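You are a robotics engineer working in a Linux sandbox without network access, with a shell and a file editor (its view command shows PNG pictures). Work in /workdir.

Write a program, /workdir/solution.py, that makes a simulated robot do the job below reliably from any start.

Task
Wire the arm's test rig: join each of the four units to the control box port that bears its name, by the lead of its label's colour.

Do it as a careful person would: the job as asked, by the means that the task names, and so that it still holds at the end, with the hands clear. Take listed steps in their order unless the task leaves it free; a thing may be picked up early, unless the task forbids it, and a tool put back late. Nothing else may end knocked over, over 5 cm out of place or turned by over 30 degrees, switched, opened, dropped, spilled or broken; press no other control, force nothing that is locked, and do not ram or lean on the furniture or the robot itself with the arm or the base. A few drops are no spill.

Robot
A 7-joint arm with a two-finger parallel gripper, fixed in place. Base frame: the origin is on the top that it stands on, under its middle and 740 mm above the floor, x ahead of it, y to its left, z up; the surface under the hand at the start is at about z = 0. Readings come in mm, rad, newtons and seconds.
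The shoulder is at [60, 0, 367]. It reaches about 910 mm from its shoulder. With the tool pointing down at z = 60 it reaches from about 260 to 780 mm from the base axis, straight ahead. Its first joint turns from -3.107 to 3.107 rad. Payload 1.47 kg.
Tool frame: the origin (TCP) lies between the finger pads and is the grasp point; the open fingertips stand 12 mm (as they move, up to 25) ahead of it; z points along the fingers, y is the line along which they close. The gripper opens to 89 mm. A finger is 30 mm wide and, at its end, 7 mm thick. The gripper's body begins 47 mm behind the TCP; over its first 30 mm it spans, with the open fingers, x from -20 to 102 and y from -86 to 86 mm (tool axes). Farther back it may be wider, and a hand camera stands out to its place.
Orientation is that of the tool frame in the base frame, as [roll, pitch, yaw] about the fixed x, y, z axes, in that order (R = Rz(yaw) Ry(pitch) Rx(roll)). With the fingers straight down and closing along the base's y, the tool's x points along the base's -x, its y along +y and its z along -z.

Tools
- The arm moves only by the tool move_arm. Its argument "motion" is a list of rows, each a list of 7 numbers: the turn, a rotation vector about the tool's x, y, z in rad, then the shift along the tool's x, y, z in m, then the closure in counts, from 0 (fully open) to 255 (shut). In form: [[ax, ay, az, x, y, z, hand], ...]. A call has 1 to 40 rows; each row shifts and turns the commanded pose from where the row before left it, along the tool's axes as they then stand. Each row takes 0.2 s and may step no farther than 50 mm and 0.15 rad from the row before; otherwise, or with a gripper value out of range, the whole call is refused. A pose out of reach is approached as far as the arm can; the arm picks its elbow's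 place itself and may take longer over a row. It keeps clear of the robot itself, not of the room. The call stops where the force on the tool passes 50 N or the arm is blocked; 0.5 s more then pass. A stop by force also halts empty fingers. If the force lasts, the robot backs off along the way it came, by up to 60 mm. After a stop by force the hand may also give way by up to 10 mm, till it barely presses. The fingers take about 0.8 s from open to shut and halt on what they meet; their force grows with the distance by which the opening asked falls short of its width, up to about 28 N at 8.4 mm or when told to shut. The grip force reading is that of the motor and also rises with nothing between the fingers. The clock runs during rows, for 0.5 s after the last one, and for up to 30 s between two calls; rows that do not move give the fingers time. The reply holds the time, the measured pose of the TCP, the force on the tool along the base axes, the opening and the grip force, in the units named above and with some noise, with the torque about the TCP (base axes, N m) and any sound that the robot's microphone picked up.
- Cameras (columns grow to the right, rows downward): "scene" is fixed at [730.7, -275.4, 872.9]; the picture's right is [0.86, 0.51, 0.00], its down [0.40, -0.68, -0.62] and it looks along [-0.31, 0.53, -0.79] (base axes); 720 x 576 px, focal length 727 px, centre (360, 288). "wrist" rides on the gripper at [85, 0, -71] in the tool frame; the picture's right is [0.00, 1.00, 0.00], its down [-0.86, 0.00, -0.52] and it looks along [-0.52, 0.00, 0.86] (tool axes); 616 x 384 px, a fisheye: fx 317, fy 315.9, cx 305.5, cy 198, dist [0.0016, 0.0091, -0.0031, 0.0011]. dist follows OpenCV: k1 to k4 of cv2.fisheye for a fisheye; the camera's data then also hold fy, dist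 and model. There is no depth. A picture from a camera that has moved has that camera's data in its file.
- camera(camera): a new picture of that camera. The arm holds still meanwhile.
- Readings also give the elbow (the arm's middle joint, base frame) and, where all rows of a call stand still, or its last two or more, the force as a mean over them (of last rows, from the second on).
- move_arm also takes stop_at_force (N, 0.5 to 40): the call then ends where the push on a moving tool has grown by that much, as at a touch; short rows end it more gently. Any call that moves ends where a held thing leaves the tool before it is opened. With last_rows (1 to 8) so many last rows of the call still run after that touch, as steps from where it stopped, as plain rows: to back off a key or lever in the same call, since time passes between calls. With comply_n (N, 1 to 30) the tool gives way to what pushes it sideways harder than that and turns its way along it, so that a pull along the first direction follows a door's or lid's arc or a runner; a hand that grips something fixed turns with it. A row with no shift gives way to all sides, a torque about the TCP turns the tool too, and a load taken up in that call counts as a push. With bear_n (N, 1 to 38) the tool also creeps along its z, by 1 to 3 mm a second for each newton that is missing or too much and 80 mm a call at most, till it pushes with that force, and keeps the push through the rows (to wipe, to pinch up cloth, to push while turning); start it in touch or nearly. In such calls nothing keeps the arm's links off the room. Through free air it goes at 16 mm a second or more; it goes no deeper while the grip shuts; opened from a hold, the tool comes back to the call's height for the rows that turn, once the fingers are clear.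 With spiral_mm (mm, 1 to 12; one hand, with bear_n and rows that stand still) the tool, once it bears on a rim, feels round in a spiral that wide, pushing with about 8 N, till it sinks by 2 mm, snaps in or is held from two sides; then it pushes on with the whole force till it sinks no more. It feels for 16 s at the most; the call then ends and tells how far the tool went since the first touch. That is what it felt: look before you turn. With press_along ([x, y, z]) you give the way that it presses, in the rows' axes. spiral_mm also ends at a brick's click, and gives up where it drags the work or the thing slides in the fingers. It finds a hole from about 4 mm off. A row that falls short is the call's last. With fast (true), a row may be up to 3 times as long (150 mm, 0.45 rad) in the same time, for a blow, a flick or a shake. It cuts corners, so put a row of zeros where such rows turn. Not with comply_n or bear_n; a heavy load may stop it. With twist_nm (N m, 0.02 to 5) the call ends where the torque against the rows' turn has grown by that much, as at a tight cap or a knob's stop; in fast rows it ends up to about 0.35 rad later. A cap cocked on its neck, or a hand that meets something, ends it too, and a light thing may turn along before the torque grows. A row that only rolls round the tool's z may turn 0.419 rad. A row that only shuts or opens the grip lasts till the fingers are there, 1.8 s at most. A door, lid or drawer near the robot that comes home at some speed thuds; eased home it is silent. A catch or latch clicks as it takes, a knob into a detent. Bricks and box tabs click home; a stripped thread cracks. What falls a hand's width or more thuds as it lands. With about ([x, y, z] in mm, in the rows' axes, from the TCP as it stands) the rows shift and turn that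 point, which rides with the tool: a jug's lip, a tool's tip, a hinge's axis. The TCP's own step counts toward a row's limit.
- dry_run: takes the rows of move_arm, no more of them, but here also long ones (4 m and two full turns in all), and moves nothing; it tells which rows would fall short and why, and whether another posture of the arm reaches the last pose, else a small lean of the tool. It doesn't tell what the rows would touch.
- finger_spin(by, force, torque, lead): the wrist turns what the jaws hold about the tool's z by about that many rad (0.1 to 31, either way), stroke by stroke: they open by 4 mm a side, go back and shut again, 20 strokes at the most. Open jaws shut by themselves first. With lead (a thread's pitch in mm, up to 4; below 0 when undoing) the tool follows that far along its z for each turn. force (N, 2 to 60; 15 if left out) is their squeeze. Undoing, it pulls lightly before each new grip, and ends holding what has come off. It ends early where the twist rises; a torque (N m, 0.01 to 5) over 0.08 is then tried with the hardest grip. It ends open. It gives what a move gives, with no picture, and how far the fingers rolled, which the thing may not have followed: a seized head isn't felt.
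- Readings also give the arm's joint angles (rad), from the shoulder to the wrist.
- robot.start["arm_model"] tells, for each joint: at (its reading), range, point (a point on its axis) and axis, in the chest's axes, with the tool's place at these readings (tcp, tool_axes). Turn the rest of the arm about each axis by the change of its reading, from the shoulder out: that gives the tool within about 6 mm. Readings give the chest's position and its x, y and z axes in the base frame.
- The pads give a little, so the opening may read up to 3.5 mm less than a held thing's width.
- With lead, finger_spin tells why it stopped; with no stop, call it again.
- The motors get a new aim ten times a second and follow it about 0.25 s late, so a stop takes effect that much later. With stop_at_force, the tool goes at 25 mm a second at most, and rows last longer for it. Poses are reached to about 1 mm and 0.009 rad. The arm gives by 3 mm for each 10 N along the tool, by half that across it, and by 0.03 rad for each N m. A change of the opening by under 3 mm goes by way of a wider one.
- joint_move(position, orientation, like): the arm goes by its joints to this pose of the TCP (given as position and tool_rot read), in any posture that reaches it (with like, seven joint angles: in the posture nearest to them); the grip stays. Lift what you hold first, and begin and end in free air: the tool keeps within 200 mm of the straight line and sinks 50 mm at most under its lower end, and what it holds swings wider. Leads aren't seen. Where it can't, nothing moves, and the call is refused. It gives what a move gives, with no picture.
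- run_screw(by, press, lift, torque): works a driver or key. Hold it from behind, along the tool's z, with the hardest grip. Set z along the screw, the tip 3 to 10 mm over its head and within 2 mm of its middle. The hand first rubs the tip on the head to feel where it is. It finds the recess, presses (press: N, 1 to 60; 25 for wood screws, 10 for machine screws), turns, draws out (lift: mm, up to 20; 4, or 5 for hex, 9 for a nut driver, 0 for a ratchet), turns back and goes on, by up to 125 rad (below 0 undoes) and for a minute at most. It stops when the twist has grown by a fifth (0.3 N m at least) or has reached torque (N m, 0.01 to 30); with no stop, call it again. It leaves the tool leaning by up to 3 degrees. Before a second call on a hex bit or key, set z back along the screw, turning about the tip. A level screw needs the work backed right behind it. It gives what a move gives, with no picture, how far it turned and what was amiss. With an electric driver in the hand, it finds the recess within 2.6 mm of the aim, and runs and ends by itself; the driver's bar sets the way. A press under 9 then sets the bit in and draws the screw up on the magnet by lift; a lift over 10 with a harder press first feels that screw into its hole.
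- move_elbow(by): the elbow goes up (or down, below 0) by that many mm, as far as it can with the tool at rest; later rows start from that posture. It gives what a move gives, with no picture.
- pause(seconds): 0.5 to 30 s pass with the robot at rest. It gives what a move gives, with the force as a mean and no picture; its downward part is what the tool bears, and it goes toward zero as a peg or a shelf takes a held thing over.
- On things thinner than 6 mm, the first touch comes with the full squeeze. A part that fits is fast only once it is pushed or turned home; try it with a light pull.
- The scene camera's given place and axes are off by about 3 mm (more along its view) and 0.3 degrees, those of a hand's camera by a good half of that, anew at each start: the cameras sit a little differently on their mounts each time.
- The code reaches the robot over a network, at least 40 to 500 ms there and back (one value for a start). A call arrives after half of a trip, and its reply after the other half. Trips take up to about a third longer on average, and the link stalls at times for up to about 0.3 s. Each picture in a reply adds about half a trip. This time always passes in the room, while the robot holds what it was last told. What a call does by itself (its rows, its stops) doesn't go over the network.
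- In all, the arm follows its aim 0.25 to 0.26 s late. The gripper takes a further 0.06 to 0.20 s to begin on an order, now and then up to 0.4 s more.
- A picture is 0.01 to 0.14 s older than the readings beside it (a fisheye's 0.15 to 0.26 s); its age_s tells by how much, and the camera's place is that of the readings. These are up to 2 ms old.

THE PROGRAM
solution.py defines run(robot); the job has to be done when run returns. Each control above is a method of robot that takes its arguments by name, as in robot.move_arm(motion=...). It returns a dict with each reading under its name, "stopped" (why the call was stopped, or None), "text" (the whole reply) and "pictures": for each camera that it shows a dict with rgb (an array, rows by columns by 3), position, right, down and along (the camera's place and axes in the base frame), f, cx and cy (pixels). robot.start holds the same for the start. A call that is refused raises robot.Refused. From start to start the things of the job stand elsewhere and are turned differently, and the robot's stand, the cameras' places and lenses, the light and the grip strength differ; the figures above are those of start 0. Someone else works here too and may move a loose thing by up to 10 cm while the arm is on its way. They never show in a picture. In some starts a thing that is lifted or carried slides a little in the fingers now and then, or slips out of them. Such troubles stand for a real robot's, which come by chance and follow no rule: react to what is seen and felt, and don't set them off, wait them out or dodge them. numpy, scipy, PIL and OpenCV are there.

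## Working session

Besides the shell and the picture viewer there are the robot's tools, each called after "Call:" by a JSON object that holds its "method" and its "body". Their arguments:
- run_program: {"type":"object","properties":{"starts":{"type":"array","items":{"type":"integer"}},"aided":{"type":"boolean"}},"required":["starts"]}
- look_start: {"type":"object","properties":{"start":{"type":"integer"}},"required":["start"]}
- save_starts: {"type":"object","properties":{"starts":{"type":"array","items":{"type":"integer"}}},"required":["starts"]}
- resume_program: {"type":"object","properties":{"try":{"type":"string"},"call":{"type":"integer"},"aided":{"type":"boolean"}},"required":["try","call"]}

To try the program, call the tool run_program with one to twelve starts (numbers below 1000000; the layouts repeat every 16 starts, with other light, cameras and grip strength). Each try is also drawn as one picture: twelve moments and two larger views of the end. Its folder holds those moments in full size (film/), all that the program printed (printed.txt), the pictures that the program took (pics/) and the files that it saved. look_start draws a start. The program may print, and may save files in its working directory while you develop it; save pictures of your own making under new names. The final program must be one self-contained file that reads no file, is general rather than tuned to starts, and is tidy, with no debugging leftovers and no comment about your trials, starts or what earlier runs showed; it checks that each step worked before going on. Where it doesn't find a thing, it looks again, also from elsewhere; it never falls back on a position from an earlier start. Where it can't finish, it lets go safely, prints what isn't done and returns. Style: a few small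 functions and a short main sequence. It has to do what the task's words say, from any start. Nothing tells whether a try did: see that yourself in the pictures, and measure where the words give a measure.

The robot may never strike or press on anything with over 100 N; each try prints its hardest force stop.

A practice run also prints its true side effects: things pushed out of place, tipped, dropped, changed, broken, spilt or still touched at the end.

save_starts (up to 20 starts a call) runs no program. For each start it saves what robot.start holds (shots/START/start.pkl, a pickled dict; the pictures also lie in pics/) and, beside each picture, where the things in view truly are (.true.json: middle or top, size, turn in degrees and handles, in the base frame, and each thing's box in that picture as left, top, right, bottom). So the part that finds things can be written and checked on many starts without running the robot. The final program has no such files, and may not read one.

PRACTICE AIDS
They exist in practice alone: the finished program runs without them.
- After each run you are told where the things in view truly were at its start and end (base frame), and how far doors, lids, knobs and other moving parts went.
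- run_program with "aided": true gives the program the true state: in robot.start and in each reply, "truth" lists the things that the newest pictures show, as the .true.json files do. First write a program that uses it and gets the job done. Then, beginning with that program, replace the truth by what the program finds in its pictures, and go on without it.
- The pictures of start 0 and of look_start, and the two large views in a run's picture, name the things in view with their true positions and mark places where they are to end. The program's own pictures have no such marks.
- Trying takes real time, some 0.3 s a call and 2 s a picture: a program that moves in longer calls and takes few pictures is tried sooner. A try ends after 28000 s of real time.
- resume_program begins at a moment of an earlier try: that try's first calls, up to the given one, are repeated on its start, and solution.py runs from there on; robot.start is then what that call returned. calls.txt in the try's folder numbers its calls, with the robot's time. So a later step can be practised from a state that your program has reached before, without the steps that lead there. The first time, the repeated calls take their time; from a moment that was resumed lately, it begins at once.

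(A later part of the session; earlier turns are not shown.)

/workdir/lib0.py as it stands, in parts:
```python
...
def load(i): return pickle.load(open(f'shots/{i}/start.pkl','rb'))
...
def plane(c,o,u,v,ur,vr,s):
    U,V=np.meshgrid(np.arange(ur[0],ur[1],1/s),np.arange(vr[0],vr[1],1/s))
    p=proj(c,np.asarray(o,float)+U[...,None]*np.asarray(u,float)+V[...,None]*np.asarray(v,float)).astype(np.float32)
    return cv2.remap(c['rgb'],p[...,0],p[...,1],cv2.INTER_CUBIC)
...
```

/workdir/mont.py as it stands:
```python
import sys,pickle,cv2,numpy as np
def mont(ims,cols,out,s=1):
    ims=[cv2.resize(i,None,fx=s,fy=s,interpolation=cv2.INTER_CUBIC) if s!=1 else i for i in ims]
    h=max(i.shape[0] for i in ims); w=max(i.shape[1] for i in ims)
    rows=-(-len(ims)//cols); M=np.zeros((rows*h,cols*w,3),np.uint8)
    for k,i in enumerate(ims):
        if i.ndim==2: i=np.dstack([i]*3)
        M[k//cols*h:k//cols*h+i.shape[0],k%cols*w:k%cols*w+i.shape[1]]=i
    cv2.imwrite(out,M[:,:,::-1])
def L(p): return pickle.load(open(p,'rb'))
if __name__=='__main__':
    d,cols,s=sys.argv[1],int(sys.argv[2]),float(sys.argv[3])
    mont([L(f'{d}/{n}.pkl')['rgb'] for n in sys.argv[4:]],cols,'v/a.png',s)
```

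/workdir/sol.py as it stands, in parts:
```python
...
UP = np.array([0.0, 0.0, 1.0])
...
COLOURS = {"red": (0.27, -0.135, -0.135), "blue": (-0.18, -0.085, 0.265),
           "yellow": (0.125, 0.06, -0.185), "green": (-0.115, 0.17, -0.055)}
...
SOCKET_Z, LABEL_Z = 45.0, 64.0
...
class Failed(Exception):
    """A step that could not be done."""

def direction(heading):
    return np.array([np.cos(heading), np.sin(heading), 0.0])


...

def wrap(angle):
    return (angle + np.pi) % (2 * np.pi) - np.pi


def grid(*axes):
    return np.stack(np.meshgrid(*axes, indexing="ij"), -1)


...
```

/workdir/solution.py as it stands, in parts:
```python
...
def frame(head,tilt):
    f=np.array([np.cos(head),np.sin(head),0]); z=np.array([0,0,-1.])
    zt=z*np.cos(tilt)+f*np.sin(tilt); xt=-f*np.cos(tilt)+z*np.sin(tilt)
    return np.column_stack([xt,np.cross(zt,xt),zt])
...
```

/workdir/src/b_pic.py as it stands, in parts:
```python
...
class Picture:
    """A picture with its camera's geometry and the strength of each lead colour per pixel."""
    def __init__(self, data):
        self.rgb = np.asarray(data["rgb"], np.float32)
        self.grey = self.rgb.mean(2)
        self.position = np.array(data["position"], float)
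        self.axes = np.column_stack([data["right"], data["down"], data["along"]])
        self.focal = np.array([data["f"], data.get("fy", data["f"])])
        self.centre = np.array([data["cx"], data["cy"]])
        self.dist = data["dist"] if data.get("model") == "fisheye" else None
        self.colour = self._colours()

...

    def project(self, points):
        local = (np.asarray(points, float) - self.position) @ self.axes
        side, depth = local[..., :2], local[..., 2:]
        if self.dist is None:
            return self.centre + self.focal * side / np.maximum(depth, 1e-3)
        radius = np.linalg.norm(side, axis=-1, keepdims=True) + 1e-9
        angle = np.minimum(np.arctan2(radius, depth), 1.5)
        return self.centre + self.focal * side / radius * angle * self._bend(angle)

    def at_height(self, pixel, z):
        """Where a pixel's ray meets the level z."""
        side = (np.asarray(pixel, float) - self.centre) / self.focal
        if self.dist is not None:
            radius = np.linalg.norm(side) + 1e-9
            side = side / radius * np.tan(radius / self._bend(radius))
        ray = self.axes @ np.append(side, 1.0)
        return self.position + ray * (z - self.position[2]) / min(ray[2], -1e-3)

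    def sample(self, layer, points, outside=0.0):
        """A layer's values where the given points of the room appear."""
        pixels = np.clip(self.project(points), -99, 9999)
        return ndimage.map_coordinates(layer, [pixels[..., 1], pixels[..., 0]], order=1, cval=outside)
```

View /workdir/v/a.png

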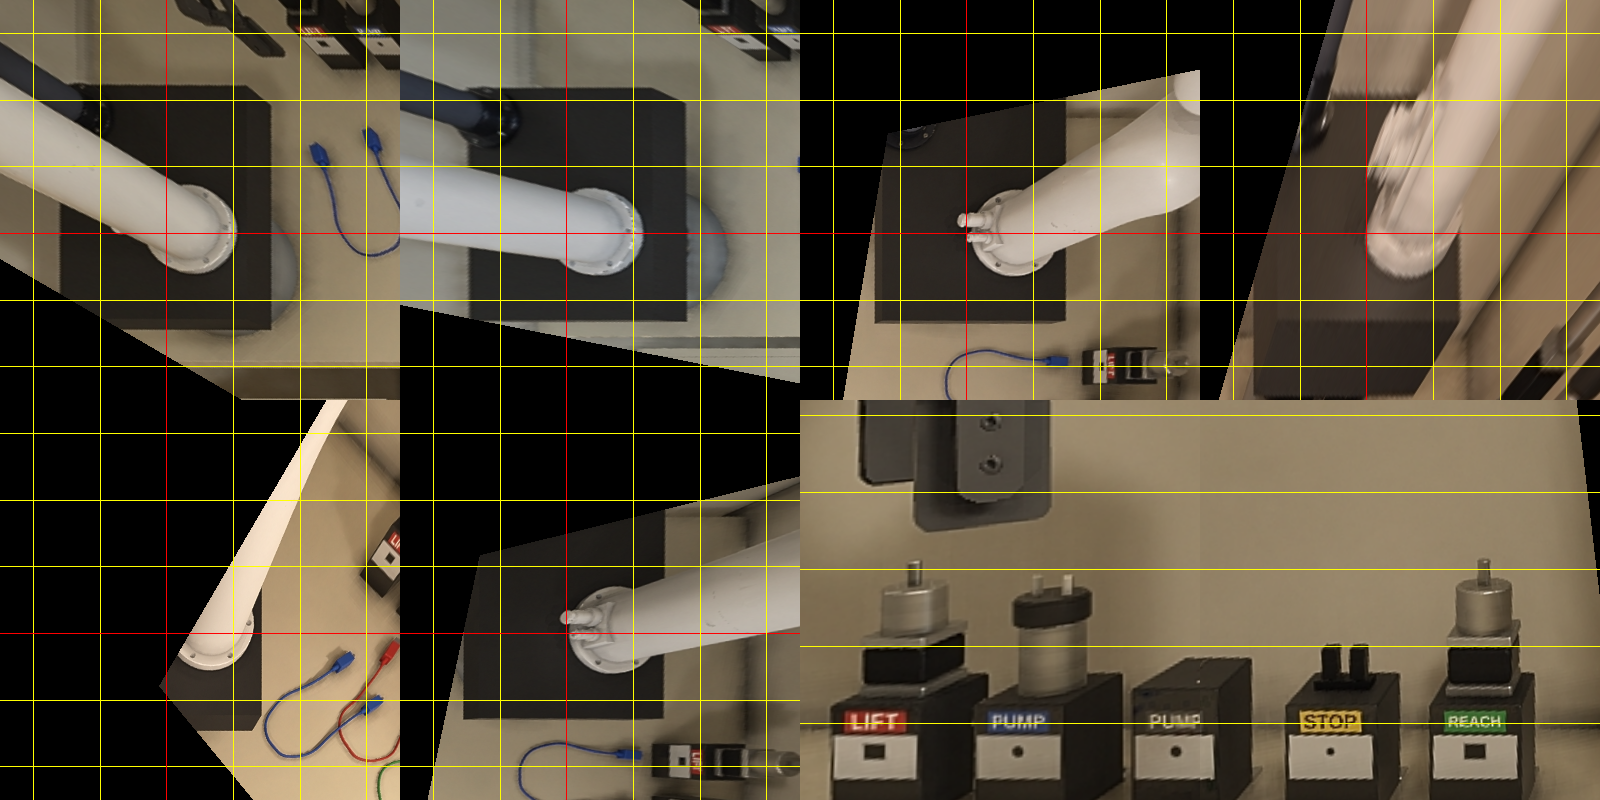

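```bash
cd /workdir; cat > src/d_arm.py <<'E'
# ---------------------------------------------------------------- the arm

@dataclass
class Pose:
    position: np.ndarray
    axes: np.ndarray

    def shifted(self, by):
        return Pose(self.position + by, self.axes)

    def at_least(self, z):
        return self.shifted(UP * max(0.0, z - self.position[2]))

    def apply(self, points):
        return self.position + np.asarray(points, float) @ self.axes.T

    def then(self, local):
        return Pose(self.apply(local.position), self.axes @ local.axes)

    def inverse(self):
        return Pose(-self.position @ self.axes, self.axes.T)


def hand_axes(heading, lean):
    """Fingers down and leaning ahead, the camera behind them."""
    return Rotation.from_euler("yz", [np.pi - lean, heading]).as_matrix()


def between(start, path, step):
    """Poses along straight lines from start through the path, at most a step apart."""
    poses = [start]
    for goal in path:
        last = poses[-1]
        turn = Rotation.from_matrix(last.axes.T @ goal.axes).as_rotvec()
        shift = goal.position - last.position
        count = int(max(1, np.ceil(max(np.linalg.norm(shift), 320 * np.linalg.norm(turn)) / step)))
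        poses += [Pose(last.position + shift * k, last.axes @ Rotation.from_rotvec(turn * k).as_matrix())
                  for k in np.arange(1, count + 1) / count]
    return poses


class Arm:
    """The robot's controls in terms of poses in the base frame."""

    def __init__(self, robot):
        self.robot = robot
        self.closure = 0
        self._read(robot.start)
        self.shoulder = np.array(robot.start["arm_model"]["point"][0], float)
        self.mount = self.pose.inverse().then(Picture(robot.start["pictures"]["wrist"]).pose)
        self.mount_error = Pose(np.zeros(3), np.eye(3))

    def _read(self, reply):
        self.reply = reply
        self.pose = Pose(np.array(reply["position"], float),
                         Rotation.from_euler("xyz", reply["tool_rot"]).as_matrix())
        self.width = reply["grip_width"]
        return reply

    def _rows(self, path, step):
        poses = between(self.pose, path, step)
        steps = [a.inverse().then(b) for a, b in zip(poses, poses[1:])]
        return [[*Rotation.from_matrix(s.axes).as_rotvec().tolist(), *(s.position / 1000).tolist(), self.closure]
                for s in steps]

    def move(self, *path, step=40.0, rest=0, **options):
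        """Go through the poses and stand still for some rows; tells whether nothing stopped it."""
        rows = self._rows(path, step) + [[0.0] * 6 + [self.closure]] * rest
        for first in range(0, len(rows), 40):
            if self._read(self.robot.move_arm(motion=rows[first:first + 40], **options))["stopped"]:
                log("   stopped", self.reply["stopped"][:110], self.pose.position, self.reply["force"])  # DEV
                return False
        return True

    def settle(self, goal, within=0.6):
        """Nudge the tool on to a pose that friction has left it a little short of."""
        for _ in range(5):
            miss = goal.position - self.pose.position
            if np.linalg.norm(miss) < within:
                break
            self.move(goal.shifted(-0.3 * miss), rest=1)

    def reaches(self, *path):
        reply = self.robot.dry_run(motion=self._rows(path, 80.0)[:40])
        log("   dry", reply["text"][:230])  # DEV
        return "would fall short" not in reply

    def unfold(self, goal):
        """Go to a pose in the plain elbow-up posture."""
        azimuth = np.arctan2(*(goal.position - self.shoulder)[1::-1])
        roll = wrap(azimuth - np.arctan2(goal.axes[1, 0], goal.axes[0, 0]))
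        self._read(self.robot.joint_move(
            position=goal.position.tolist(), orientation=Rotation.from_matrix(goal.axes).as_euler("xyz").tolist(),
            like=[float(azimuth), 0.0, 0.0, 2.3, 0.0, 0.8, float(roll)]))

    def grip(self, width):
        self.closure = int(np.clip(round(253.5 - 2.83 * width), 0, 255)) if width else 255
        self.move(rest=1)

    def look(self):
        """A picture from the hand's camera, placed by its calibration."""
        pic = Picture(self.robot.camera(camera="wrist")["pictures"]["wrist"])
        pic.tool = pic.pose.then(self.mount.inverse())
        pic.pose = pic.pose.then(self.mount_error)
        return pic

    def viewing(self, target, heading, lean, distance):
        """The tool's pose that has a target in the middle of the camera's picture."""
        axes = hand_axes(heading, lean)
        return Pose(target - axes @ self.mount.apply([0, 0, distance]), axes)


E
python3 - <<'E'
s=open('/workdir/src/d_arm.py').read()
i=s.index('@dataclass'); j=s.index('def hand_axes')
pose=s[i:j]; s=s[:i]+s[j:]
open('/workdir/src/d_arm.py','w').write(s)
h=open('/workdir/src/a_head.py').read()
h=h.replace('def direction(',pose+'def direction(')
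open('/workdir/src/a_head.py','w').write(h)
p=open('/workdir/src/b_pic.py').read()
p=p.replace('''        self.position = np.array(data["position"], float)
        self.axes = np.column_stack([data["right"], data["down"], data["along"]])
''','''        self.pose = Pose(np.array(data["position"], float),
                         np.column_stack([data["right"], data["down"], data["along"]]))
''').replace('(np.asarray(points, float) - self.position) @ self.axes','self.pose.inverse().apply(points)').replace('self.axes @','self.pose.axes @').replace('self.position','self.pose.position')
open('/workdir/src/b_pic.py','w').write(p)
E
cat > src/c_rig.py <<'E'
# ---------------------------------------------------------------- finding the rig

@dataclass(eq=False)
class Socket:
    pose: Pose              # at the hole's mouth; axes: inward, left, up
    flat: bool              # takes a flat plug, which has to be level
    colour: str = None      # of the lead that belongs in it
    on_unit: bool = False
    filled: bool = False


def row_through(points, seen_from):
    """The pose of the upright front through the points: on the table under their middle, facing in."""
    flat = np.array(points)[:, :2]
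    middle = (flat.min(0) + flat.max(0)) / 2
    normal = np.linalg.svd(flat - flat.mean(0))[2][1]
    middle += normal * ((flat.mean(0) - middle) @ normal)
    return flat_pose([*middle, 0], heading_of(normal * np.sign((middle - seen_from[:2]) @ normal)))


def label_score(pic, name, place, heading):
    """How much a place looks like a unit's front: coloured label, light plate, dark foot."""
    def patch(layer, lefts, heights):
        front = flat_pose([*place[:2], 0], heading)
        return pic.sample(layer, front.apply(grid([0], lefts, heights)), np.nan)

    plate = patch(pic.grey, [-21, -16, -11, 11, 16, 21], [33, 39, 45, 51])
    foot = patch(pic.grey, [-22, -11, 0, 11, 22], [8, 14, 21])
    label = patch(pic.colour[name], np.linspace(-17, 17, 9), [60, 62, 64, 66, 68])
    light, dark = np.percentile(plate, 15), np.percentile(foot, 80)
    return np.nan_to_num((light - dark) / (light + dark + 1) * min(1.0, label.mean() / 0.35))


def find_row(pic):
    """The rig's front, from three or four of the units' labels; or None."""
    labels = []
    for name, strength in pic.colour.items():
        mask = cv2.morphologyEx(np.uint8(strength > 0.3), cv2.MORPH_CLOSE, np.ones((5, 5), np.uint8))
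        _, _, stats, centres = cv2.connectedComponentsWithStats(mask)
        places = [pic.at_height(c, LABEL_Z) for c, s in zip(centres[1:], stats[1:]) if 25 < s[4] < 3000]
        tries = [(label_score(pic, name, p, heading_of(p - pic.pose.position) + turn), tuple(p))
                 for p in places if np.linalg.norm(p) < 1200 for turn in np.arange(-1.2, 1.3, 0.15)]
        score, place = max(tries, default=(0, None))
        if score > 0.3:
            labels.append(place)
    if len(labels) < 3:
        return None
    row = row_through(labels, pic.pose.position)
    return row if np.abs(row.inverse().apply(labels)[:, 0]).max() < 20 else None


def find_holes(pic, row):
    """Dark holes in the light plates: their places along the row, their pixels and areas."""
    local = grid([0], np.arange(-400, 400, 1 / 3), np.arange(30, 60, 1 / 3))[0]
    front = pic.sample(pic.grey, row.apply(local))
    depth = 1 - front / (ndimage.grey_closing(front, (54, 1)) + 1)
    blobs, count = ndimage.label(depth > 0.35)
    holes = []
    for blob in range(1, count + 1):
        points = local[blobs == blob]
        centre, area = points.mean(0), len(points) / 9
        sight = row.inverse().apply(pic.pose.position) - centre
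        if not (8 < area < 190 and abs(centre[2] - SOCKET_Z) < 7 and abs(sight[1]) < 1.25 * abs(sight[0])):
            continue
        rim = [(0, y, z) for y in (-11, -5, 0, 5, 11) for z in (-13, -8, 0, 8) if z or abs(y) > 5]
        light = pic.sample(pic.grey, row.apply(centre + rim)).min()
        if light > 1.4 * pic.sample(pic.grey, row.apply([centre, centre - 30 * UP]), np.inf).max():
            holes.append((centre[1], pic.project(row.apply(centre)), area))
    return holes


def place_sockets(pics, row):
    """Fit the sockets' places and the camera's mounting error to the holes in several pictures."""
    seen = sorted(((*hole, pic) for pic in pics for hole in find_holes(pic, row)), key=lambda h: h[0])
    groups = np.split(np.arange(len(seen)), np.flatnonzero(np.diff([h[0] for h in seen]) > 15) + 1)
    groups = [[seen[i] for i in group] for group in groups if len(group) > 1]
    log("holes", [[round(h[0], 1) for h in g] for g in groups], len(seen))  # DEV
    if len(groups) != 2 * len(COLOURS):
        raise Failed(f"{len(groups)} sockets were found")

    def unpack(x):
        places = np.column_stack([x[6:].reshape(-1, 2), np.full(len(groups), SOCKET_Z)])
        return Pose(x[:3], Rotation.from_rotvec(x[3:6] / 500).as_matrix()), places

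    def misfit(x):
        error, places = unpack(x)
        pixels = [pic.project(place, pic.pose.then(error)) - pixel
                  for place, group in zip(places, groups) for _, pixel, _, pic in group]
        return np.concatenate([np.ravel(pixels) / 0.25, x[:6] / 1.7])

    guess = [row.apply([0, group[0][0], 0])[:2] for group in groups]
    fit = least_squares(misfit, np.append(np.zeros(6), guess), loss="soft_l1")
    error, places = unpack(fit.x)
    row = row_through(places, pics[0].pose.position)
    log("fit", fit.x[:6].round(2), "rms", (np.sqrt(np.mean(fit.fun[:-6] ** 2)) * .25).round(2), row.position.round(1), np.degrees(heading_of(row.axes[:, 0])).round(2), row.inverse().apply(places)[:, :2].round(1).tolist(), [round(np.median([h[2] for h in g])) for g in groups])  # DEV
    sockets = [Socket(Pose(place, row.axes), np.median([h[2] for h in group]) > 80)
               for place, group in zip(places, groups)]
    return row, sockets, error


def read_label(pics, socket):
    """The lettering above a socket, normalised, and the strength of each colour behind it."""
    points = socket.pose.apply(grid([0], np.arange(-18.5, 18.6, 0.5), np.arange(14, 24.1, 0.5))[0])
    pic = min(pics, key=lambda p: np.linalg.norm(p.project(socket.pose.position) - p.centre))
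    text = pic.sample(pic.grey, points)
    text = ndimage.gaussian_filter(text, 1) - ndimage.gaussian_filter(text, 8)
    tints = [np.percentile(pic.sample(layer, points), 70) for layer in pic.colour.values()]
    return text / np.linalg.norm(text), tints


def assign_colours(pics, sockets):
    """Give each unit's socket its label's colour, and each port that of the unit of the same name."""
    texts, tints = zip(*(read_label(pics, socket) for socket in sockets))
    units, colours = linear_sum_assignment(tints, maximize=True)
    ports = [i for i in range(len(sockets)) if i not in units]
    likeness = np.array([[max(abs(np.sum(texts[u] * np.roll(texts[p], k, 0))) for k in range(-2, 3))
                          * (sockets[u].flat == sockets[p].flat) for p in ports] for u in units])
    log("tints", np.round(tints, 2).max(1), units, colours, "likeness", likeness.round(2).tolist())  # DEV
    for u, p in zip(*linear_sum_assignment(likeness, maximize=True)):
        if likeness[u, p] < 0.5 or tints[units[u]][colours[u]] < 0.25:
            raise Failed("the labels could not be read")
        sockets[units[u]].on_unit = True
        sockets[units[u]].colour = sockets[ports[p]].colour = list(COLOURS)[colours[u]]


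E
python3 - <<'E'
h=open('/workdir/src/a_head.py').read()
i=h.index('def direction('); j=h.index('def wrap')
h=h[:i]+'''def flat_pose(position, heading):
    """A level pose; its axes: ahead, left, up."""
    return Pose(np.array(position, float), Rotation.from_euler("z", heading).as_matrix())


def heading_of(vector):
    return float(np.arctan2(vector[1], vector[0]))


'''+h[j:]
open('/workdir/src/a_head.py','w').write(h)
p=open('/workdir/src/b_pic.py').read()
p=p.replace("def project(self, points):","def project(self, points, pose=None):").replace("self.pose.inverse().apply(points)","(pose or self.pose).inverse().apply(points)")
open('/workdir/src/b_pic.py','w').write(p)
s=open('/workdir/src/d_arm.py').read()
s=s.replace("np.arctan2(*(goal.position - self.shoulder)[1::-1])","heading_of(goal.position - self.shoulder)").replace("np.arctan2(goal.axes[1, 0], goal.axes[0, 0])","heading_of(goal.axes[:, 0])").replace("float(azimuth)","azimuth").replace("float(roll)","roll")
open('/workdir/src/d_arm.py','w').write(s)
E
cat > src/e_survey.py <<'E'
def overview(row, left=0.0, back=0.0):
    """The tool's pose for a view of the table before the rig."""
    return Pose(row.apply([-280 - back, left, 255]), hand_axes(heading_of(row.axes[:, 0]), 0.26))


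def search_row(arm):
    """Find the rig's front in the scene camera's picture, else by looking round with the hand."""
    row = find_row(Picture(arm.robot.start["pictures"]["scene"]))
    bearing = heading_of(arm.pose.position)
    for turn in (0.0, 0.6, -0.6, 1.2, -1.2):
        for facing in (1.3, -1.3):
            if row is None:
                place = flat_pose([0, 0, 0], bearing + turn).apply([430, 0, 330])
                try:
                    arm.unfold(Pose(place, hand_axes(bearing + turn + facing, 0.2)))
                except arm.robot.Refused:
                    continue
                row = find_row(arm.look()) or find_row(Picture(arm.robot.camera(camera="scene")["pictures"]["scene"]))
    if row is None:
        raise Failed("the rig was not found")
    return row


def survey(arm):
    """Measure the rig's front and its sockets, and calibrate the hand's camera on them."""
    row = search_row(arm)
    arm.unfold(overview(row))
    log("unfolded", arm.reply["joint angles"], arm.reply["time"], arm.reply["stopped"])  # DEV
    pics = []
    for distance in (200, 230, 185):
        arm.move(overview(row, back=distance - 200), rest=2)
        row = find_row(arm.look()) or row
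        for left, turn, lean in ((200, 0, 0.44), (130, 0.45, 0.35), (0, 0, 0.5), (-130, -0.45, 0.35), (-200, 0, 0.44)):
            target = row.apply([0, left, SOCKET_Z + 8])
            arm.move(arm.viewing(target, heading_of(row.axes[:, 0]) + turn, lean, distance), rest=3)
            pics.append(arm.look())
        try:
            row, sockets, error = place_sockets(pics, row)
            assign_colours(pics, sockets)
        except Failed as failure:
            reason = failure
        else:
            arm.mount_error = error
            return row, sockets
    raise reason


E
cat > build.py <<'E'
import sys,glob
parts=[open(f).read() for f in sorted(glob.glob('src/*.py'))]
s=''.join(parts)
if sys.argv[1]=='final':
    s=''.join(l for l in s.splitlines(True) if '# DEV' not in l).rstrip()+'\n'
else:
    s+='\nimport pickle\nnp.set_printoptions(suppress=True,linewidth=200,precision=2,legacy="1.25")\ndef log(*a): print(*a,flush=True)\n'
    open('sol.py','w').write(s)
    if sys.argv[1]!='dev': s+=open(sys.argv[1]).read()
open('solution.py','w').write(s)
E
cat > x1.py <<'E'
def run(robot):
    arm=Arm(robot); row,sockets=survey(arm); log([(s.colour,s.on_unit,s.flat) for s in sockets],arm.reply['time'])
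    arm.grip(27); arm.move(overview(row),rest=2); arm.look()
    for t in robot.start['truth'] if isinstance(robot.start['truth'],list) else robot.start['truth']['things']:
        if 'plug' in t['name']:
            h=np.radians(t['yaw']+90); P=flat_pose([*t['centre'][:2],0],h).apply([-12,0,28.5]); g=Pose(P,hand_axes(h,.26))
            log(t['name'],t['centre'],t['yaw']); arm.reaches(g.at_least(160),g)
    for s in (sockets[0],sockets[-1]):
        g=Pose(s.pose.apply([-25,0,21]),hand_axes(heading_of(row.axes[:,0]),.26)); log('socket',s.pose.position); arm.reaches(g.shifted(-30*row.axes[:,0]).at_least(160),g)
    c=robot.start['pictures']['scene']
    arm.move(Pose(row.apply([-150,0,120]),hand_axes(heading_of(c['along']),0)),rest=2); log(arm.pose, arm.width)
    pickle.dump((robot.camera(camera='scene')['pictures']['scene'],arm.pose.position,arm.pose.axes),open('side.pkl','wb'))
E
python3 build.py x1.py; python3 -c "import sol"
```

```text
(no output)
```

Call:
{"method": "run_program", "body": {"starts": [2,11,13], "aided": true}}

```text
start 2: the program crashed; ended at 62 s after 37 calls; force stops 0; side effects: none; picture: runs/007_start2/film.png
truly, at the start (base frame, mm): red lead middle [437.0, 153.0, 3.0]; red plug middle [354.0, 242.0, 8.0], turned 21.0 degrees; red plug middle [438.0, 274.0, 8.0], turned 21.0 degrees; blue lead middle [228.0, 94.0, 3.0]; blue plug middle [153.0, 187.0, 8.0], turned 17.0 degrees; blue plug middle [239.0, 213.0, 8.0], turned 17.0 degrees; yellow lead middle [758.0, 150.0, 3.0]; yellow plug middle [735.0, 269.0, 8.0], turned 33.0 degrees; yellow plug middle [659.0, 221.0, 8.0], turned 33.0 degrees; green lead middle [574.0, 116.0, 3.0]; green plug middle [601.0, 234.0, 8.0], turned 9.0 degrees; green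 plug middle [512.0, 220.0, 8.0], turned 9.0 degrees
truly, at the end (base frame, mm): red lead middle [437.0, 153.0, 3.0]; red plug middle [354.0, 242.0, 8.0], turned 21.0 degrees; red plug middle [438.0, 274.0, 8.0], turned 21.0 degrees; blue lead middle [228.0, 94.0, 3.0]; blue plug middle [153.0, 187.0, 8.0], turned 17.0 degrees; blue plug middle [239.0, 213.0, 8.0], turned 17.0 degrees; yellow lead middle [758.0, 150.0, 3.0]; yellow plug middle [735.0, 269.0, 8.0], turned 33.0 degrees; yellow plug middle [659.0, 221.0, 8.0], turned 33.0 degrees; green lead middle [574.0, 116.0, 3.0]; green plug middle [601.0, 234.0, 8.0], turned 9.0 degrees; green plug middle [512.0, 220.0, 8.0], turned 9.0 degrees
unfolded [0.37, -0.052, -0.339, 2.334, 0.316, 0.873, 1.403] 5.9 None
holes [[-224.3, -221.4], [-133.1, -132.5, -130.3], [-33.2, -32.8, -28.9], [8.3, 11.3, 12.0], [52.7, 56.0, 56.9], [97.3, 101.0, 102.0], [198.5, 204.5]] 19
holes [[-224.3, -224.0, -222.5, -221.4, -221.4], [-133.1, -133.1, -132.7, -132.5, -130.4, -130.3], [-35.1, -33.2, -33.0, -33.0, -32.8, -29.3, -28.9], [8.3, 9.0, 11.3, 11.4, 11.6, 12.0, 16.1], [52.7, 53.2, 56.0, 56.0, 56.4, 56.9], [97.3, 97.7, 100.9, 101.0, 101.6, 102.0], [198.5, 198.6, 203.6, 204.5]] 41
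holes [[-224.3, -224.3, -224.0, -222.5, -221.7, -221.4, -221.4], [-133.1, -133.1, -133.1, -133.0, -132.7, -132.5, -130.4, -130.3, -130.3], [-35.1, -33.6, -33.2, -33.0, -33.0, -33.0, -32.8, -29.3, -28.9, -28.5], [8.3, 9.0, 11.0, 11.3, 11.4, 11.6, 11.8, 12.0, 16.1], [52.5, 52.7, 53.2, 55.6, 56.0, 56.0, 56.4, 56.9, 56.9], [97.1, 97.3, 97.7, 100.7, 100.9, 101.0, 101.6, 102.0, 102.2], [198.5, 198.5, 198.6, 203.6, 204.5]] 58
Traceback (most recent call last):
  File "solution.py", line 393, in run
    arm=Arm(robot); row,sockets=survey(arm); log([(s.colour,s.on_unit,s.flat) for s in sockets],arm.reply['time'])
                                ~~~~~~^^^^^
  File "solution.py", line 385, in survey
    raise reason
  File "solution.py", line 378, in survey
    row, sockets, error = place_sockets(pics, row)
                          ~~~~~~~~~~~~~^^^^^^^^^^^
  File "solution.py", line 203, in place_sockets
    raise Failed(f"{len(groups)} sockets were found")
<run_path>.Failed: 7 sockets were found

start 11: the program crashed; ended at 51 s after 37 calls; force stops 0; side effects: none; picture: runs/007_start11/film.png
truly, at the start (base frame, mm): red lead middle [426.0, -6.0, 3.0]; red plug middle [355.0, 92.0, 8.0], turned 14.0 degrees; red plug middle [442.0, 114.0, 8.0], turned 14.0 degrees; blue lead middle [239.0, -45.0, 3.0]; blue plug middle [178.0, 58.0, 8.0], turned 9.0 degrees; blue plug middle [267.0, 72.0, 8.0], turned 9.0 degrees; yellow lead middle [642.0, 34.0, 3.0]; yellow plug middle [716.0, 131.0, 8.0], turned -15.0 degrees; yellow plug middle [629.0, 154.0, 8.0], turned -16.0 degrees; green lead middle [584.0, 68.0, 4.0]; green plug middle [574.0, 188.0, 8.0], turned 25.0 degrees; green plug middle [495.0, 150.0, 8.0], turned 26.0 degrees
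truly, at the end (base frame, mm): red lead middle [426.0, -6.0, 3.0]; red plug middle [355.0, 92.0, 8.0], turned 14.0 degrees; red plug middle [442.0, 114.0, 8.0], turned 14.0 degrees; blue lead middle [239.0, -45.0, 3.0]; blue plug middle [178.0, 58.0, 8.0], turned 9.0 degrees; blue plug middle [267.0, 72.0, 8.0], turned 9.0 degrees; yellow lead middle [642.0, 34.0, 3.0]; yellow plug middle [716.0, 131.0, 8.0], turned -15.0 degrees; yellow plug middle [629.0, 154.0, 8.0], turned -16.0 degrees; green lead middle [584.0, 68.0, 4.0]; green plug middle [574.0, 188.0, 8.0], turned 25.0 degrees; green plug middle [495.0, 150.0, 8.0], turned 26.0 degrees
, -21.7, -20.9, -18.8], [13.7, 16.4, 18.2, 18.8, 19.4, 19.8, 20.9, 22.4, 24.1], [113.7, 114.2, 115.5, 116.1, 119.5, 120.2], [202.0, 202.5, 207.0, 207.2]] 53
fit [ 1.19  1.29 -0.62 -1.44  2.32  0.41] rms 0.14 [450.7 235.6   0. ] 89.99 [[-0.1, -255.0], [0.1, -165.0], [0.1, -65.9], [0.0, -21.8], [0.1, 22.2], [-0.0, 66.2], [-0.1, 165.1], [-0.0, 255.0]] [123, 18, 17, 121, 120, 35, 34, 118]
tints [0.69 0.9  0.08 0.05 0.06 0.07 0.5  0.56] [0 1 6 7] [3 2 1 0] likeness [[0.0, 0.9599999785423279, 0.30000001192092896, 0.0], [0.3400000035762787, 0.0, 0.0, 0.10000000149011612], [0.4300000071525574, 0.0, 0.0, 0.8999999761581421], [0.0, 0.33000001311302185, 0.949999988079071, 0.0]]
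holes [[-252.1, -252.0, -252.0], [-164.2, -164.1, -163.3, -160.8, -160.7, -160.3, -160.0, -159.8, -159.5], [-68.2, -67.6, -66.3, -63.7, -63.6, -62.7, -62.6, -62.4, -62.4, -61.1, -60.2], [-25.6, -24.9, -23.2, -20.7, -20.6, -19.7, -19.4, -19.3, -19.1, -17.6, -17.5, -17.2, -17.0], [19.6, 22.0, 22.3, 23.3, 23.5, 23.8, 24.2, 25.0, 25.4, 25.7, 26.1, 27.2, 27.9], [62.4, 65.0, 66.2, 66.4, 66.9, 67.2, 67.6, 67.9, 68.4, 69.5, 70.4, 71.0], [162.4, 162.5, 162.8, 162.9, 163.9, 164.3, 167.0, 167.2, 167.7], [251.1, 251.7, 254.7, 255.2, 255.3]] 75
fit [ 1.14  1.11 -0.63 -1.68  2.32  0.36] rms 0.19 [450.9 235.5   0. ] 90.01 [[-0.1, -254.9], [0.1, -164.9], [0.1, -65.8], [0.0, -21.7], [-0.0, 22.3], [-0.0, 66.3], [-0.1, 165.1], [0.0, 254.9]] [121, 18, 17, 121, 123, 35, 34, 118]
tints [0.7  0.91 0.08 0.05 0.06 0.07 0.5  0.58] [0 1 6 7] [3 2 1 0] likeness [[0.0, 0.9599999785423279, 0.28999999165534973, 0.0], [0.3499999940395355, 0.0, 0.0, 0.10000000149011612], [0.41999998688697815, 0.0, 0.0, 0.8899999856948853], [0.0, 0.33000001311302185, 0.949999988079071, 0.0]]
Traceback (most recent call last):
  File "solution.py", line 393, in run
    arm=Arm(robot); row,sockets=survey(arm); log([(s.colour,s.on_unit,s.flat) for s in sockets],arm.reply['time'])
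                                ~~~~~~^^^^^
  File "solution.py", line 385, in survey
    raise reason
  File "solution.py", line 379, in survey
    assign_colours(pics, sockets)
    ~~~~~~~~~~~~~~^^^^^^^^^^^^^^^
  File "solution.py", line 245, in assign_colours
    raise Failed("the labels could not be read")
<run_path>.Failed: the labels could not be read

start 13: the program ran to its end; ended at 50 s after 40 calls; force stops 0; side effects: none; picture: runs/007_start13/film.png
truly, at the start (base frame, mm): red lead middle [343.0, 103.0, 3.0]; red plug middle [323.0, 223.0, 8.0], turned -13.0 degrees; red plug middle [411.0, 203.0, 8.0], turned -13.0 degrees; blue lead middle [251.0, 146.0, 3.0]; blue plug middle [191.0, 223.0, 8.0], turned 35.0 degrees; blue plug middle [265.0, 274.0, 8.0], turned 35.0 degrees; yellow lead middle [737.0, 150.0, 3.0]; yellow plug middle [784.0, 262.0, 8.0], turned -1.0 degrees; yellow plug middle [694.0, 264.0, 8.0], turned -1.0 degrees; green lead middle [482.0, 171.0, 3.0]; green plug middle [509.0, 289.0, 8.0], turned 9.0 degrees; green plug middle [420.0, 275.0, 8.0], turned 9.0 degrees
truly, at the end (base frame, mm): red lead middle [343.0, 103.0, 3.0]; red plug middle [323.0, 223.0, 8.0], turned -13.0 degrees; red plug middle [411.0, 203.0, 8.0], turned -13.0 degrees; blue lead middle [251.0, 146.0, 3.0]; blue plug middle [191.0, 223.0, 8.0], turned 35.0 degrees; blue plug middle [265.0, 274.0, 8.0], turned 35.0 degrees; yellow lead middle [737.0, 150.0, 3.0]; yellow plug middle [784.0, 262.0, 8.0], turned -1.0 degrees; yellow plug middle [694.0, 264.0, 8.0], turned -1.0 degrees; green lead middle [482.0, 171.0, 3.0]; green plug middle [509.0, 289.0, 8.0], turned 9.0 degrees; green plug middle [420.0, 275.0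, 8.0], turned 9.0 degrees
unfolded [0.23, -0.154, -0.202, 2.443, 0.302, 0.864, 1.403] 5.0 None
holes [[-165.7, -165.6, -163.5], [-67.5, -67.4, -65.8, -63.6], [-23.8, -23.6, -22.2, -20.2], [19.8, 21.2, 23.2, 23.5], [63.7, 64.9, 66.7, 67.1], [163.1, 164.8, 165.1]] 24
holes [[-256.1, -256.0, -254.6], [-167.7, -167.5, -166.2, -166.2, -163.9, -163.8], [-70.4, -69.9, -69.1, -68.8, -66.9, -66.8, -64.6, -63.9], [-27.2, -26.5, -25.9, -25.6, -23.8, -23.5, -21.5, -21.0, -19.3], [16.9, 17.2, 17.7, 19.4, 19.8, 21.7, 22.0, 23.5, 23.7], [60.5, 61.0, 62.5, 63.0, 64.8, 65.0, 66.6, 66.8], [159.8, 160.5, 161.8, 162.1, 163.5, 163.7], [249.3, 250.7, 251.8, 252.1]] 53
fit [ 0.41 -0.18 -3.22  0.19 -1.22  0.48] rms 0.15 [448.2 334.4   0. ] 90.0 [[-0.0, -255.0], [0.0, -165.0], [0.0, -66.0], [0.1, -22.0], [0.0, 22.0], [0.0, 65.9], [-0.0, 164.9], [-0.0, 255.0]] [122, 18, 18, 123, 121, 36, 35, 122]
tints [0.69 0.89 0.11 0.07 0.08 0.09 0.56 0.81] [0 1 6 7] [3 2 1 0] likeness [[0.0, 0.9800000190734863, 0.07999999821186066, 0.0], [0.9300000071525574, 0.0, 0.0, 0.3400000035762787], [0.4000000059604645, 0.0, 0.0, 0.9599999785423279], [0.0, 0.11999999731779099, 0.9300000071525574, 0.0]]
[('green', True, True), ('yellow', True, False), ('yellow', False, False), ('green', False, True), ('red', False, True), ('blue', False, False), ('blue', True, False), ('red', True, True)] 37.9
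red plug [323.0, 223.0, 8.0] -13.0
   dry every row is in reach
red plug [411.0, 203.0, 8.0] -13.0
   dry every row is in reach
blue plug [191.0, 223.0, 8.0] 35.0
   dry every row is in reach
blue plug [265.0, 274.0, 8.0] 35.0
   dry every row is in reach
yellow plug [784.0, 262.0, 8.0] -1.0
   dry would fall short: row 6, 7, 8 (row 6: the arm is stretched; short by 26.0 mm and 0.0 rad; no clear posture reaches the last pose from here; it does with the tool turned by [-0.017, -0.506, -0.14] rad about the base axes)
yellow plug [694.0, 264.0, 8.0] -1.0
   dry every row is in reach
green plug [509.0, 289.0, 8.0] 9.0
   dry every row is in reach
green plug [420.0, 275.0, 8.0] 9.0
   dry every row is in reach
socket [703.19 334.33  45.  ]
   dry every row is in reach
socket [193.28 334.35  45.  ]
   dry every row is in reach
Pose(position=array([448.6, 184.7, 119.5]), axes=array([[ 0.66, -0.75, -0.  ],
       [-0.75, -0.66, -0.  ],
       [ 0.  ,  0.  , -1.  ]])) 27.1
```

```bash
cd /workdir; cat > dv.py <<'E'
import glob,json,cv2,numpy as np,os
from mont import mont
def pics(run,cam='wrist'):
    out={}
    for f in sorted(glob.glob(f'runs/{run}/pics/*_{cam}.png')):
        d=json.load(open(f[:-4]+'.json')); d['rgb']=cv2.imread(f)[:,:,::-1].copy(); out[int(os.path.basename(f).split('_')[0])]=d
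    return out
def show(run,idx,cols=3,s=1,gain=None,out='v/a.png'):
    P=pics(run); ims=[]
    for i in idx:
        im=P[i]['rgb']; im=np.clip(im*(gain or 150/np.percentile(im,80)),0,255).astype(np.uint8); cv2.putText(im,str(i),(5,20),0,.7,(255,255,255),2); ims.append(im)
    mont(ims,cols,out,s)
if __name__=='__main__':
    import sys
    show(sys.argv[1],list(map(int,sys.argv[4:])),int(sys.argv[2]),float(sys.argv[3]))
E
ls runs/007_start2/pics | grep png | tr '\n' ' '; python3 -c "
from dv import *
k=list(pics('007_start2'))[1:7]; show('007_start2',k)
import pickle
from lib0 import *
c,p,R=pickle.load(open('runs/007_start13/side.pkl','rb'))
im=plane(c,p,R[:,1],R[:,2],(-110,110),(-200,40),3)
for x in range(-100,110,20): cv2.putText(im,str(x),(int((x+110)*3),710),0,0.4,(255,255,0)); cv2.line(im,(int((x+110)*3),0),(int((x+110)*3),720),(0,255,255))
for z in range(-180,40,20): cv2.putText(im,str(z),(0,int((z+200)*3)),0,0.4,(255,255,0)); cv2.line(im,(0,int((z+200)*3)),(920,int((z+200)*3)),(0,255,255))
mont([im],1,'v/b.png')
"
```

```text
000_scene.png 000_wrist.png 004_wrist.png 006_wrist.png 009_wrist.png 012_wrist.png 014_wrist.png 017_wrist.png 019_wrist.png 022_wrist.png 024_wrist.png 027_wrist.png 029_wrist.png 032_wrist.png 034_wrist.png 037_wrist.png 040_wrist.png 042_wrist.png 045_wrist.png 047_wrist.png 
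```

View /workdir/v/a.png

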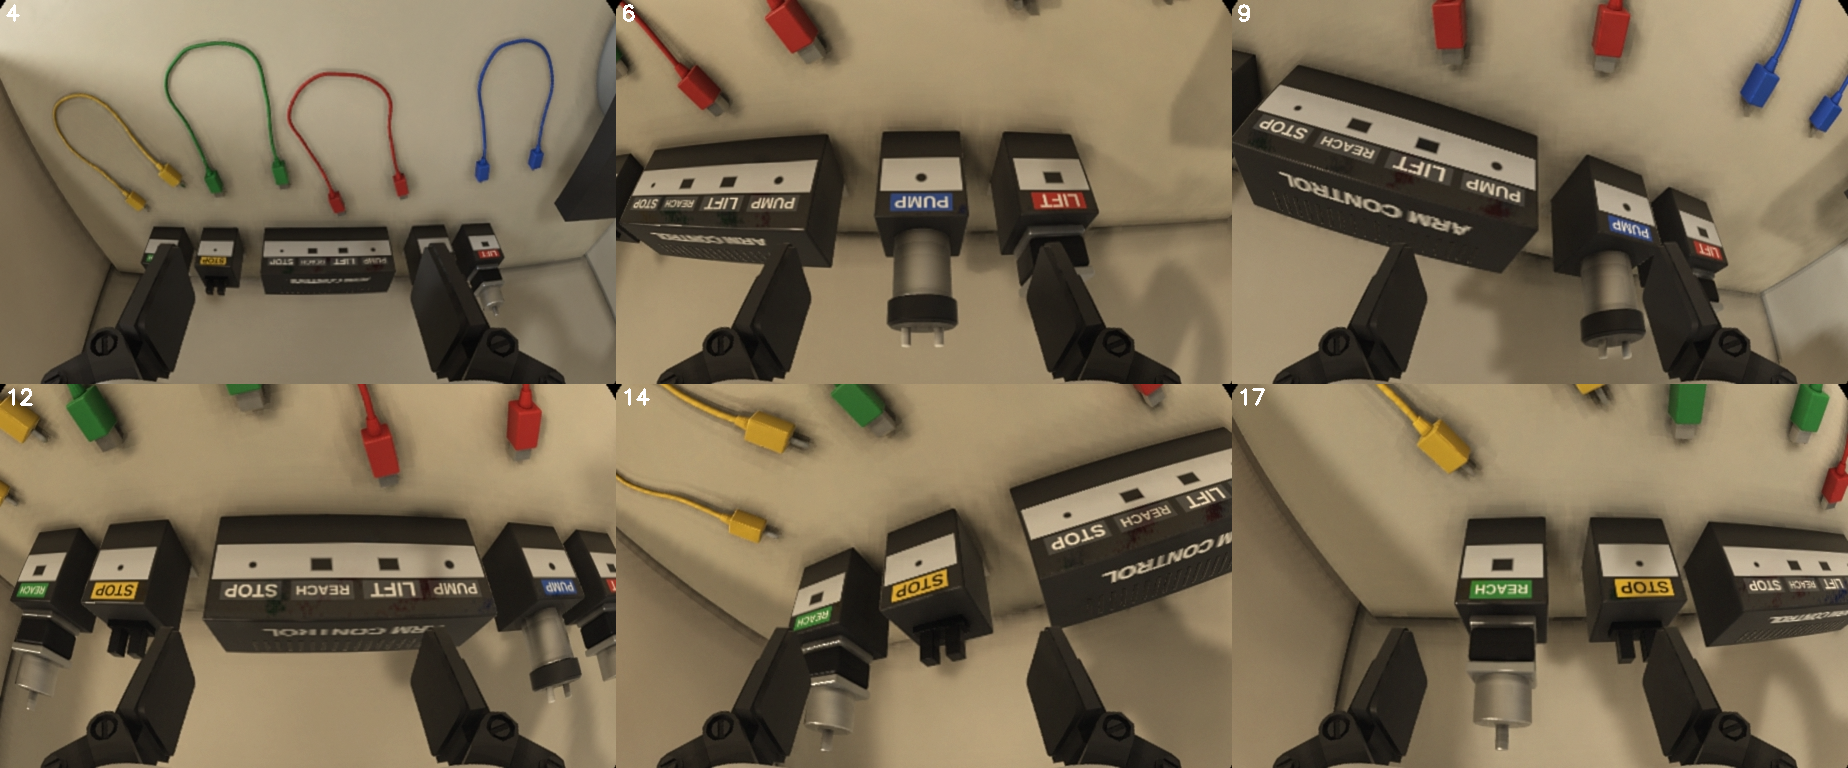

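View /workdir/v/b.png

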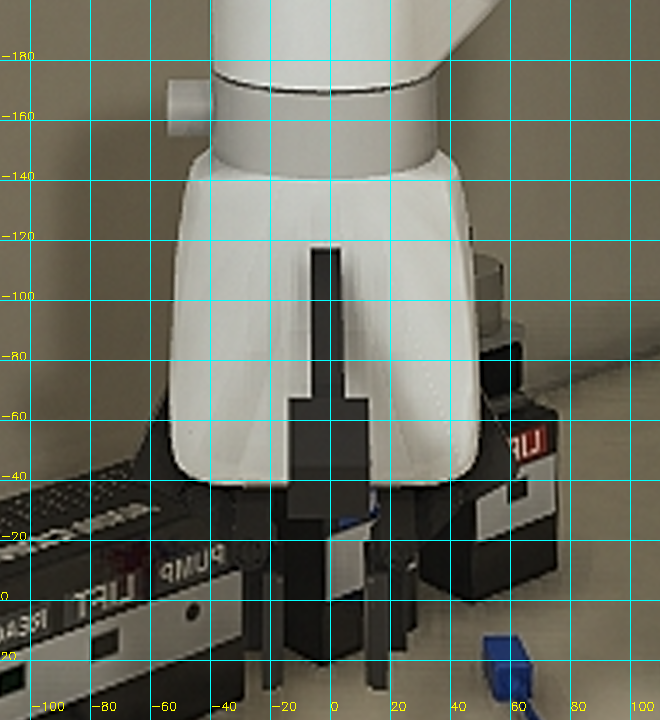

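```bash
cd /workdir; cat > t3.py <<'E'
from sol import *; from dv import *
P=pics('007_start2'); row=flat_pose([484,339,0],np.radians(89.6))
for k in (6,9,12):
    p=Picture(P[k]); print(k,[(round(h[0]),round(h[2])) for h in find_holes(p,row)])
p=Picture(P[6]); local = grid([0], np.arange(-400, 400, 1 / 3), np.arange(30, 60, 1 / 3))[0]
front = p.sample(p.grey, row.apply(local)); depth = 1 - front / (ndimage.grey_closing(front, (54, 1)) + 1)
ims=[front.T[::-1,1200:].astype(np.uint8),(depth.T[::-1,1200:]*255).clip(0,255).astype(np.uint8)]
mont(ims,1,'v/b.png')
P=pics('007_start11'); print(list(P)); ims=[]
for k in list(P)[1:4]+list(P)[7:8]:
  p=Picture(P[k]); p.pose=p.pose.then(Pose(np.array([1.15,1.2,-.62]),Rotation.from_rotvec(np.array([-1.5,2.3,.4])/500).as_matrix()))
  for z in (115,):
    G=grid(np.arange(90,190,.25),np.arange(250,130,-.25),[z])[:,:,0].transpose(1,0,2)
    im=np.dstack([p.sample(p.rgb[...,c],G) for c in range(3)]).astype(np.uint8).copy()
    for l in range(90,190,10): cv2.line(im,((l-90)*4,0),((l-90)*4,480 if l==140 else 15),(255,255,0))
    for l in range(130,250,10): cv2.line(im,(0,(250-l)*4),(400 if l==200 else 15,(250-l)*4),(255,255,0))
    print(p.pose.position)
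    ims.append(im)
mont(ims,4,'v/a.png')
E
python3 t3.py
```

```text
6 [(8, 133), (52, 129), (97, 39), (198, 40)]
9 [(-33, 19), (11, 132), (56, 131), (101, 39)]
12 [(-133, 18), (-33, 19), (12, 132), (56, 135), (102, 38), (204, 38)]
[0, 3, 6, 8, 10, 13, 15, 18, 20, 23, 25, 27, 30, 32, 35, 37, 39, 42, 44]
[ 450.85 -140.61  302.29]
[255.05  63.85 164.04]
[395.04  91.44 178.82]
[ 455.65 -176.92  300.  ]
```

View /workdir/v/a.png

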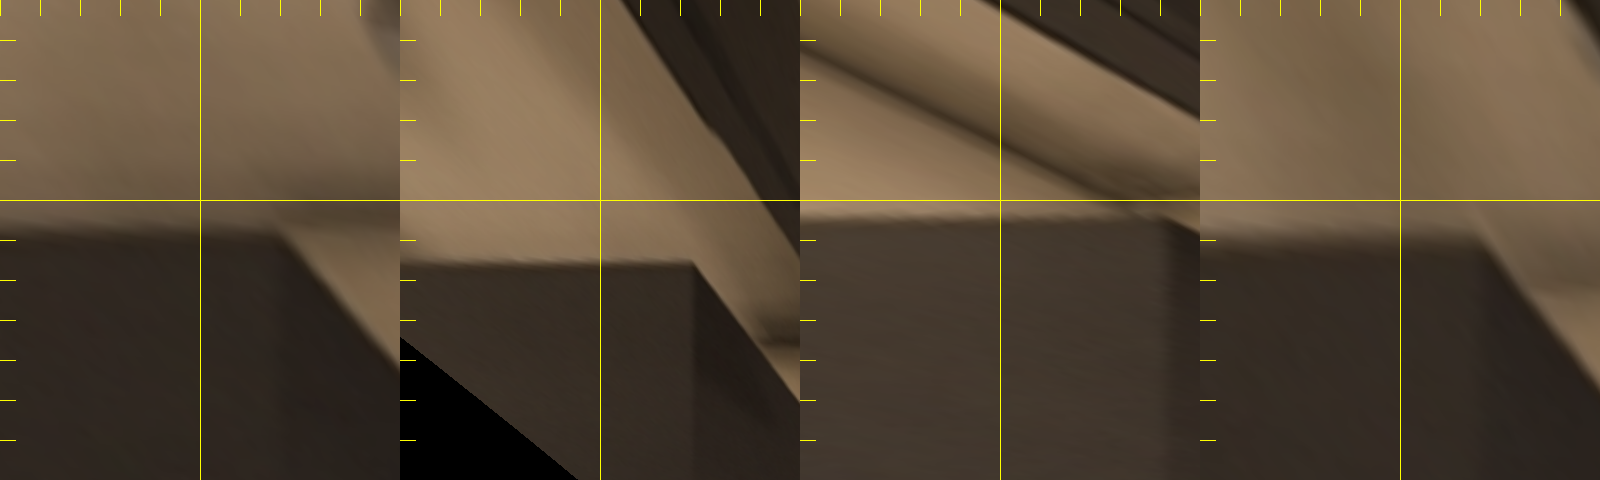

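View /workdir/v/b.png

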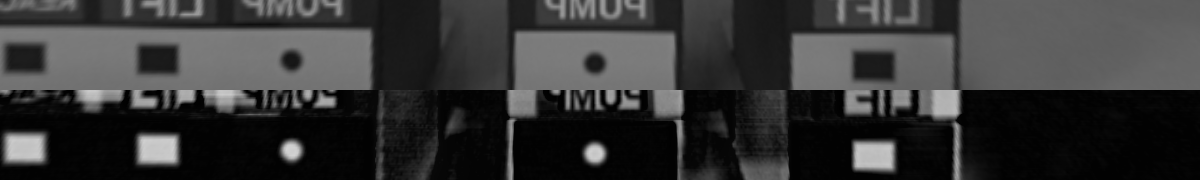

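```bash
cd /workdir; python3 -c "
from lib0 import *
print([(i,load(i)['chest position'][2],load(i)['arm_model']['point'][0]) for i in list(range(16))+[18,27,22]])
"; cat > t3.py <<'E'
from sol import *; from dv import *
ims=[]
for run,err in (('007_start13',[.41,-.18,-3.22,.19,-1.22,.48]),('007_start11',[1.15,1.2,-.62,-1.5,2.3,.4])):
 P=pics(run)
 for k in [list(P)[i] for i in (1,7)]:
  p=Picture(P[k]); p.pose=p.pose.then(Pose(np.array(err[:3]),Rotation.from_rotvec(np.array(err[3:])/500).as_matrix()))
  G=grid([140],np.arange(100,260,.4),np.arange(160,0,-.4))[0].transpose(1,0,2)
  im=np.dstack([p.sample(p.rgb[...,c],G) for c in range(3)]); im=np.clip(im*2,0,255).astype(np.uint8).copy()
  for l in range(100,260,10): cv2.line(im,(int((l-100)*2.5),0),(int((l-100)*2.5),400 if l==200 else 15),(255,255,0))
  for l in range(0,160,10): cv2.line(im,(0,int((160-l)*2.5)),(400 if l==100 else 15,int((160-l)*2.5)),(255,255,0))
  ims.append(im)
mont(ims,4,'v/a.png')
E
python3 t3.py
```

```text
[(0, 366.9, [60.0, 0.0, 0.0]), (1, 367.1, [60.0, 0.0, 0.0]), (2, 367.1, [60.0, 0.0, 0.0]), (3, 367.0, [60.0, 0.0, 0.0]), (4, 367.0, [60.0, 0.0, 0.0]), (5, 366.9, [60.0, 0.0, 0.0]), (6, 367.1, [60.0, 0.0, 0.0]), (7, 367.1, [60.0, 0.0, 0.0]), (8, 367.0, [60.0, 0.0, 0.0]), (9, 366.9, [60.0, 0.0, 0.0]), (10, 367.0, [60.0, 0.0, 0.0]), (11, 366.9, [60.0, 0.0, 0.0]), (12, 366.9, [60.0, 0.0, 0.0]), (13, 367.0, [60.0, 0.0, 0.0]), (14, 366.9, [60.0, 0.0, 0.0]), (15, 366.8, [60.0, 0.0, 0.0]), (18, 367.2, [60.0, 0.0, 0.0]), (27, 367.0, [60.0, 0.0, 0.0]), (22, 367.1, [60.0, 0.0, 0.0])]
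```

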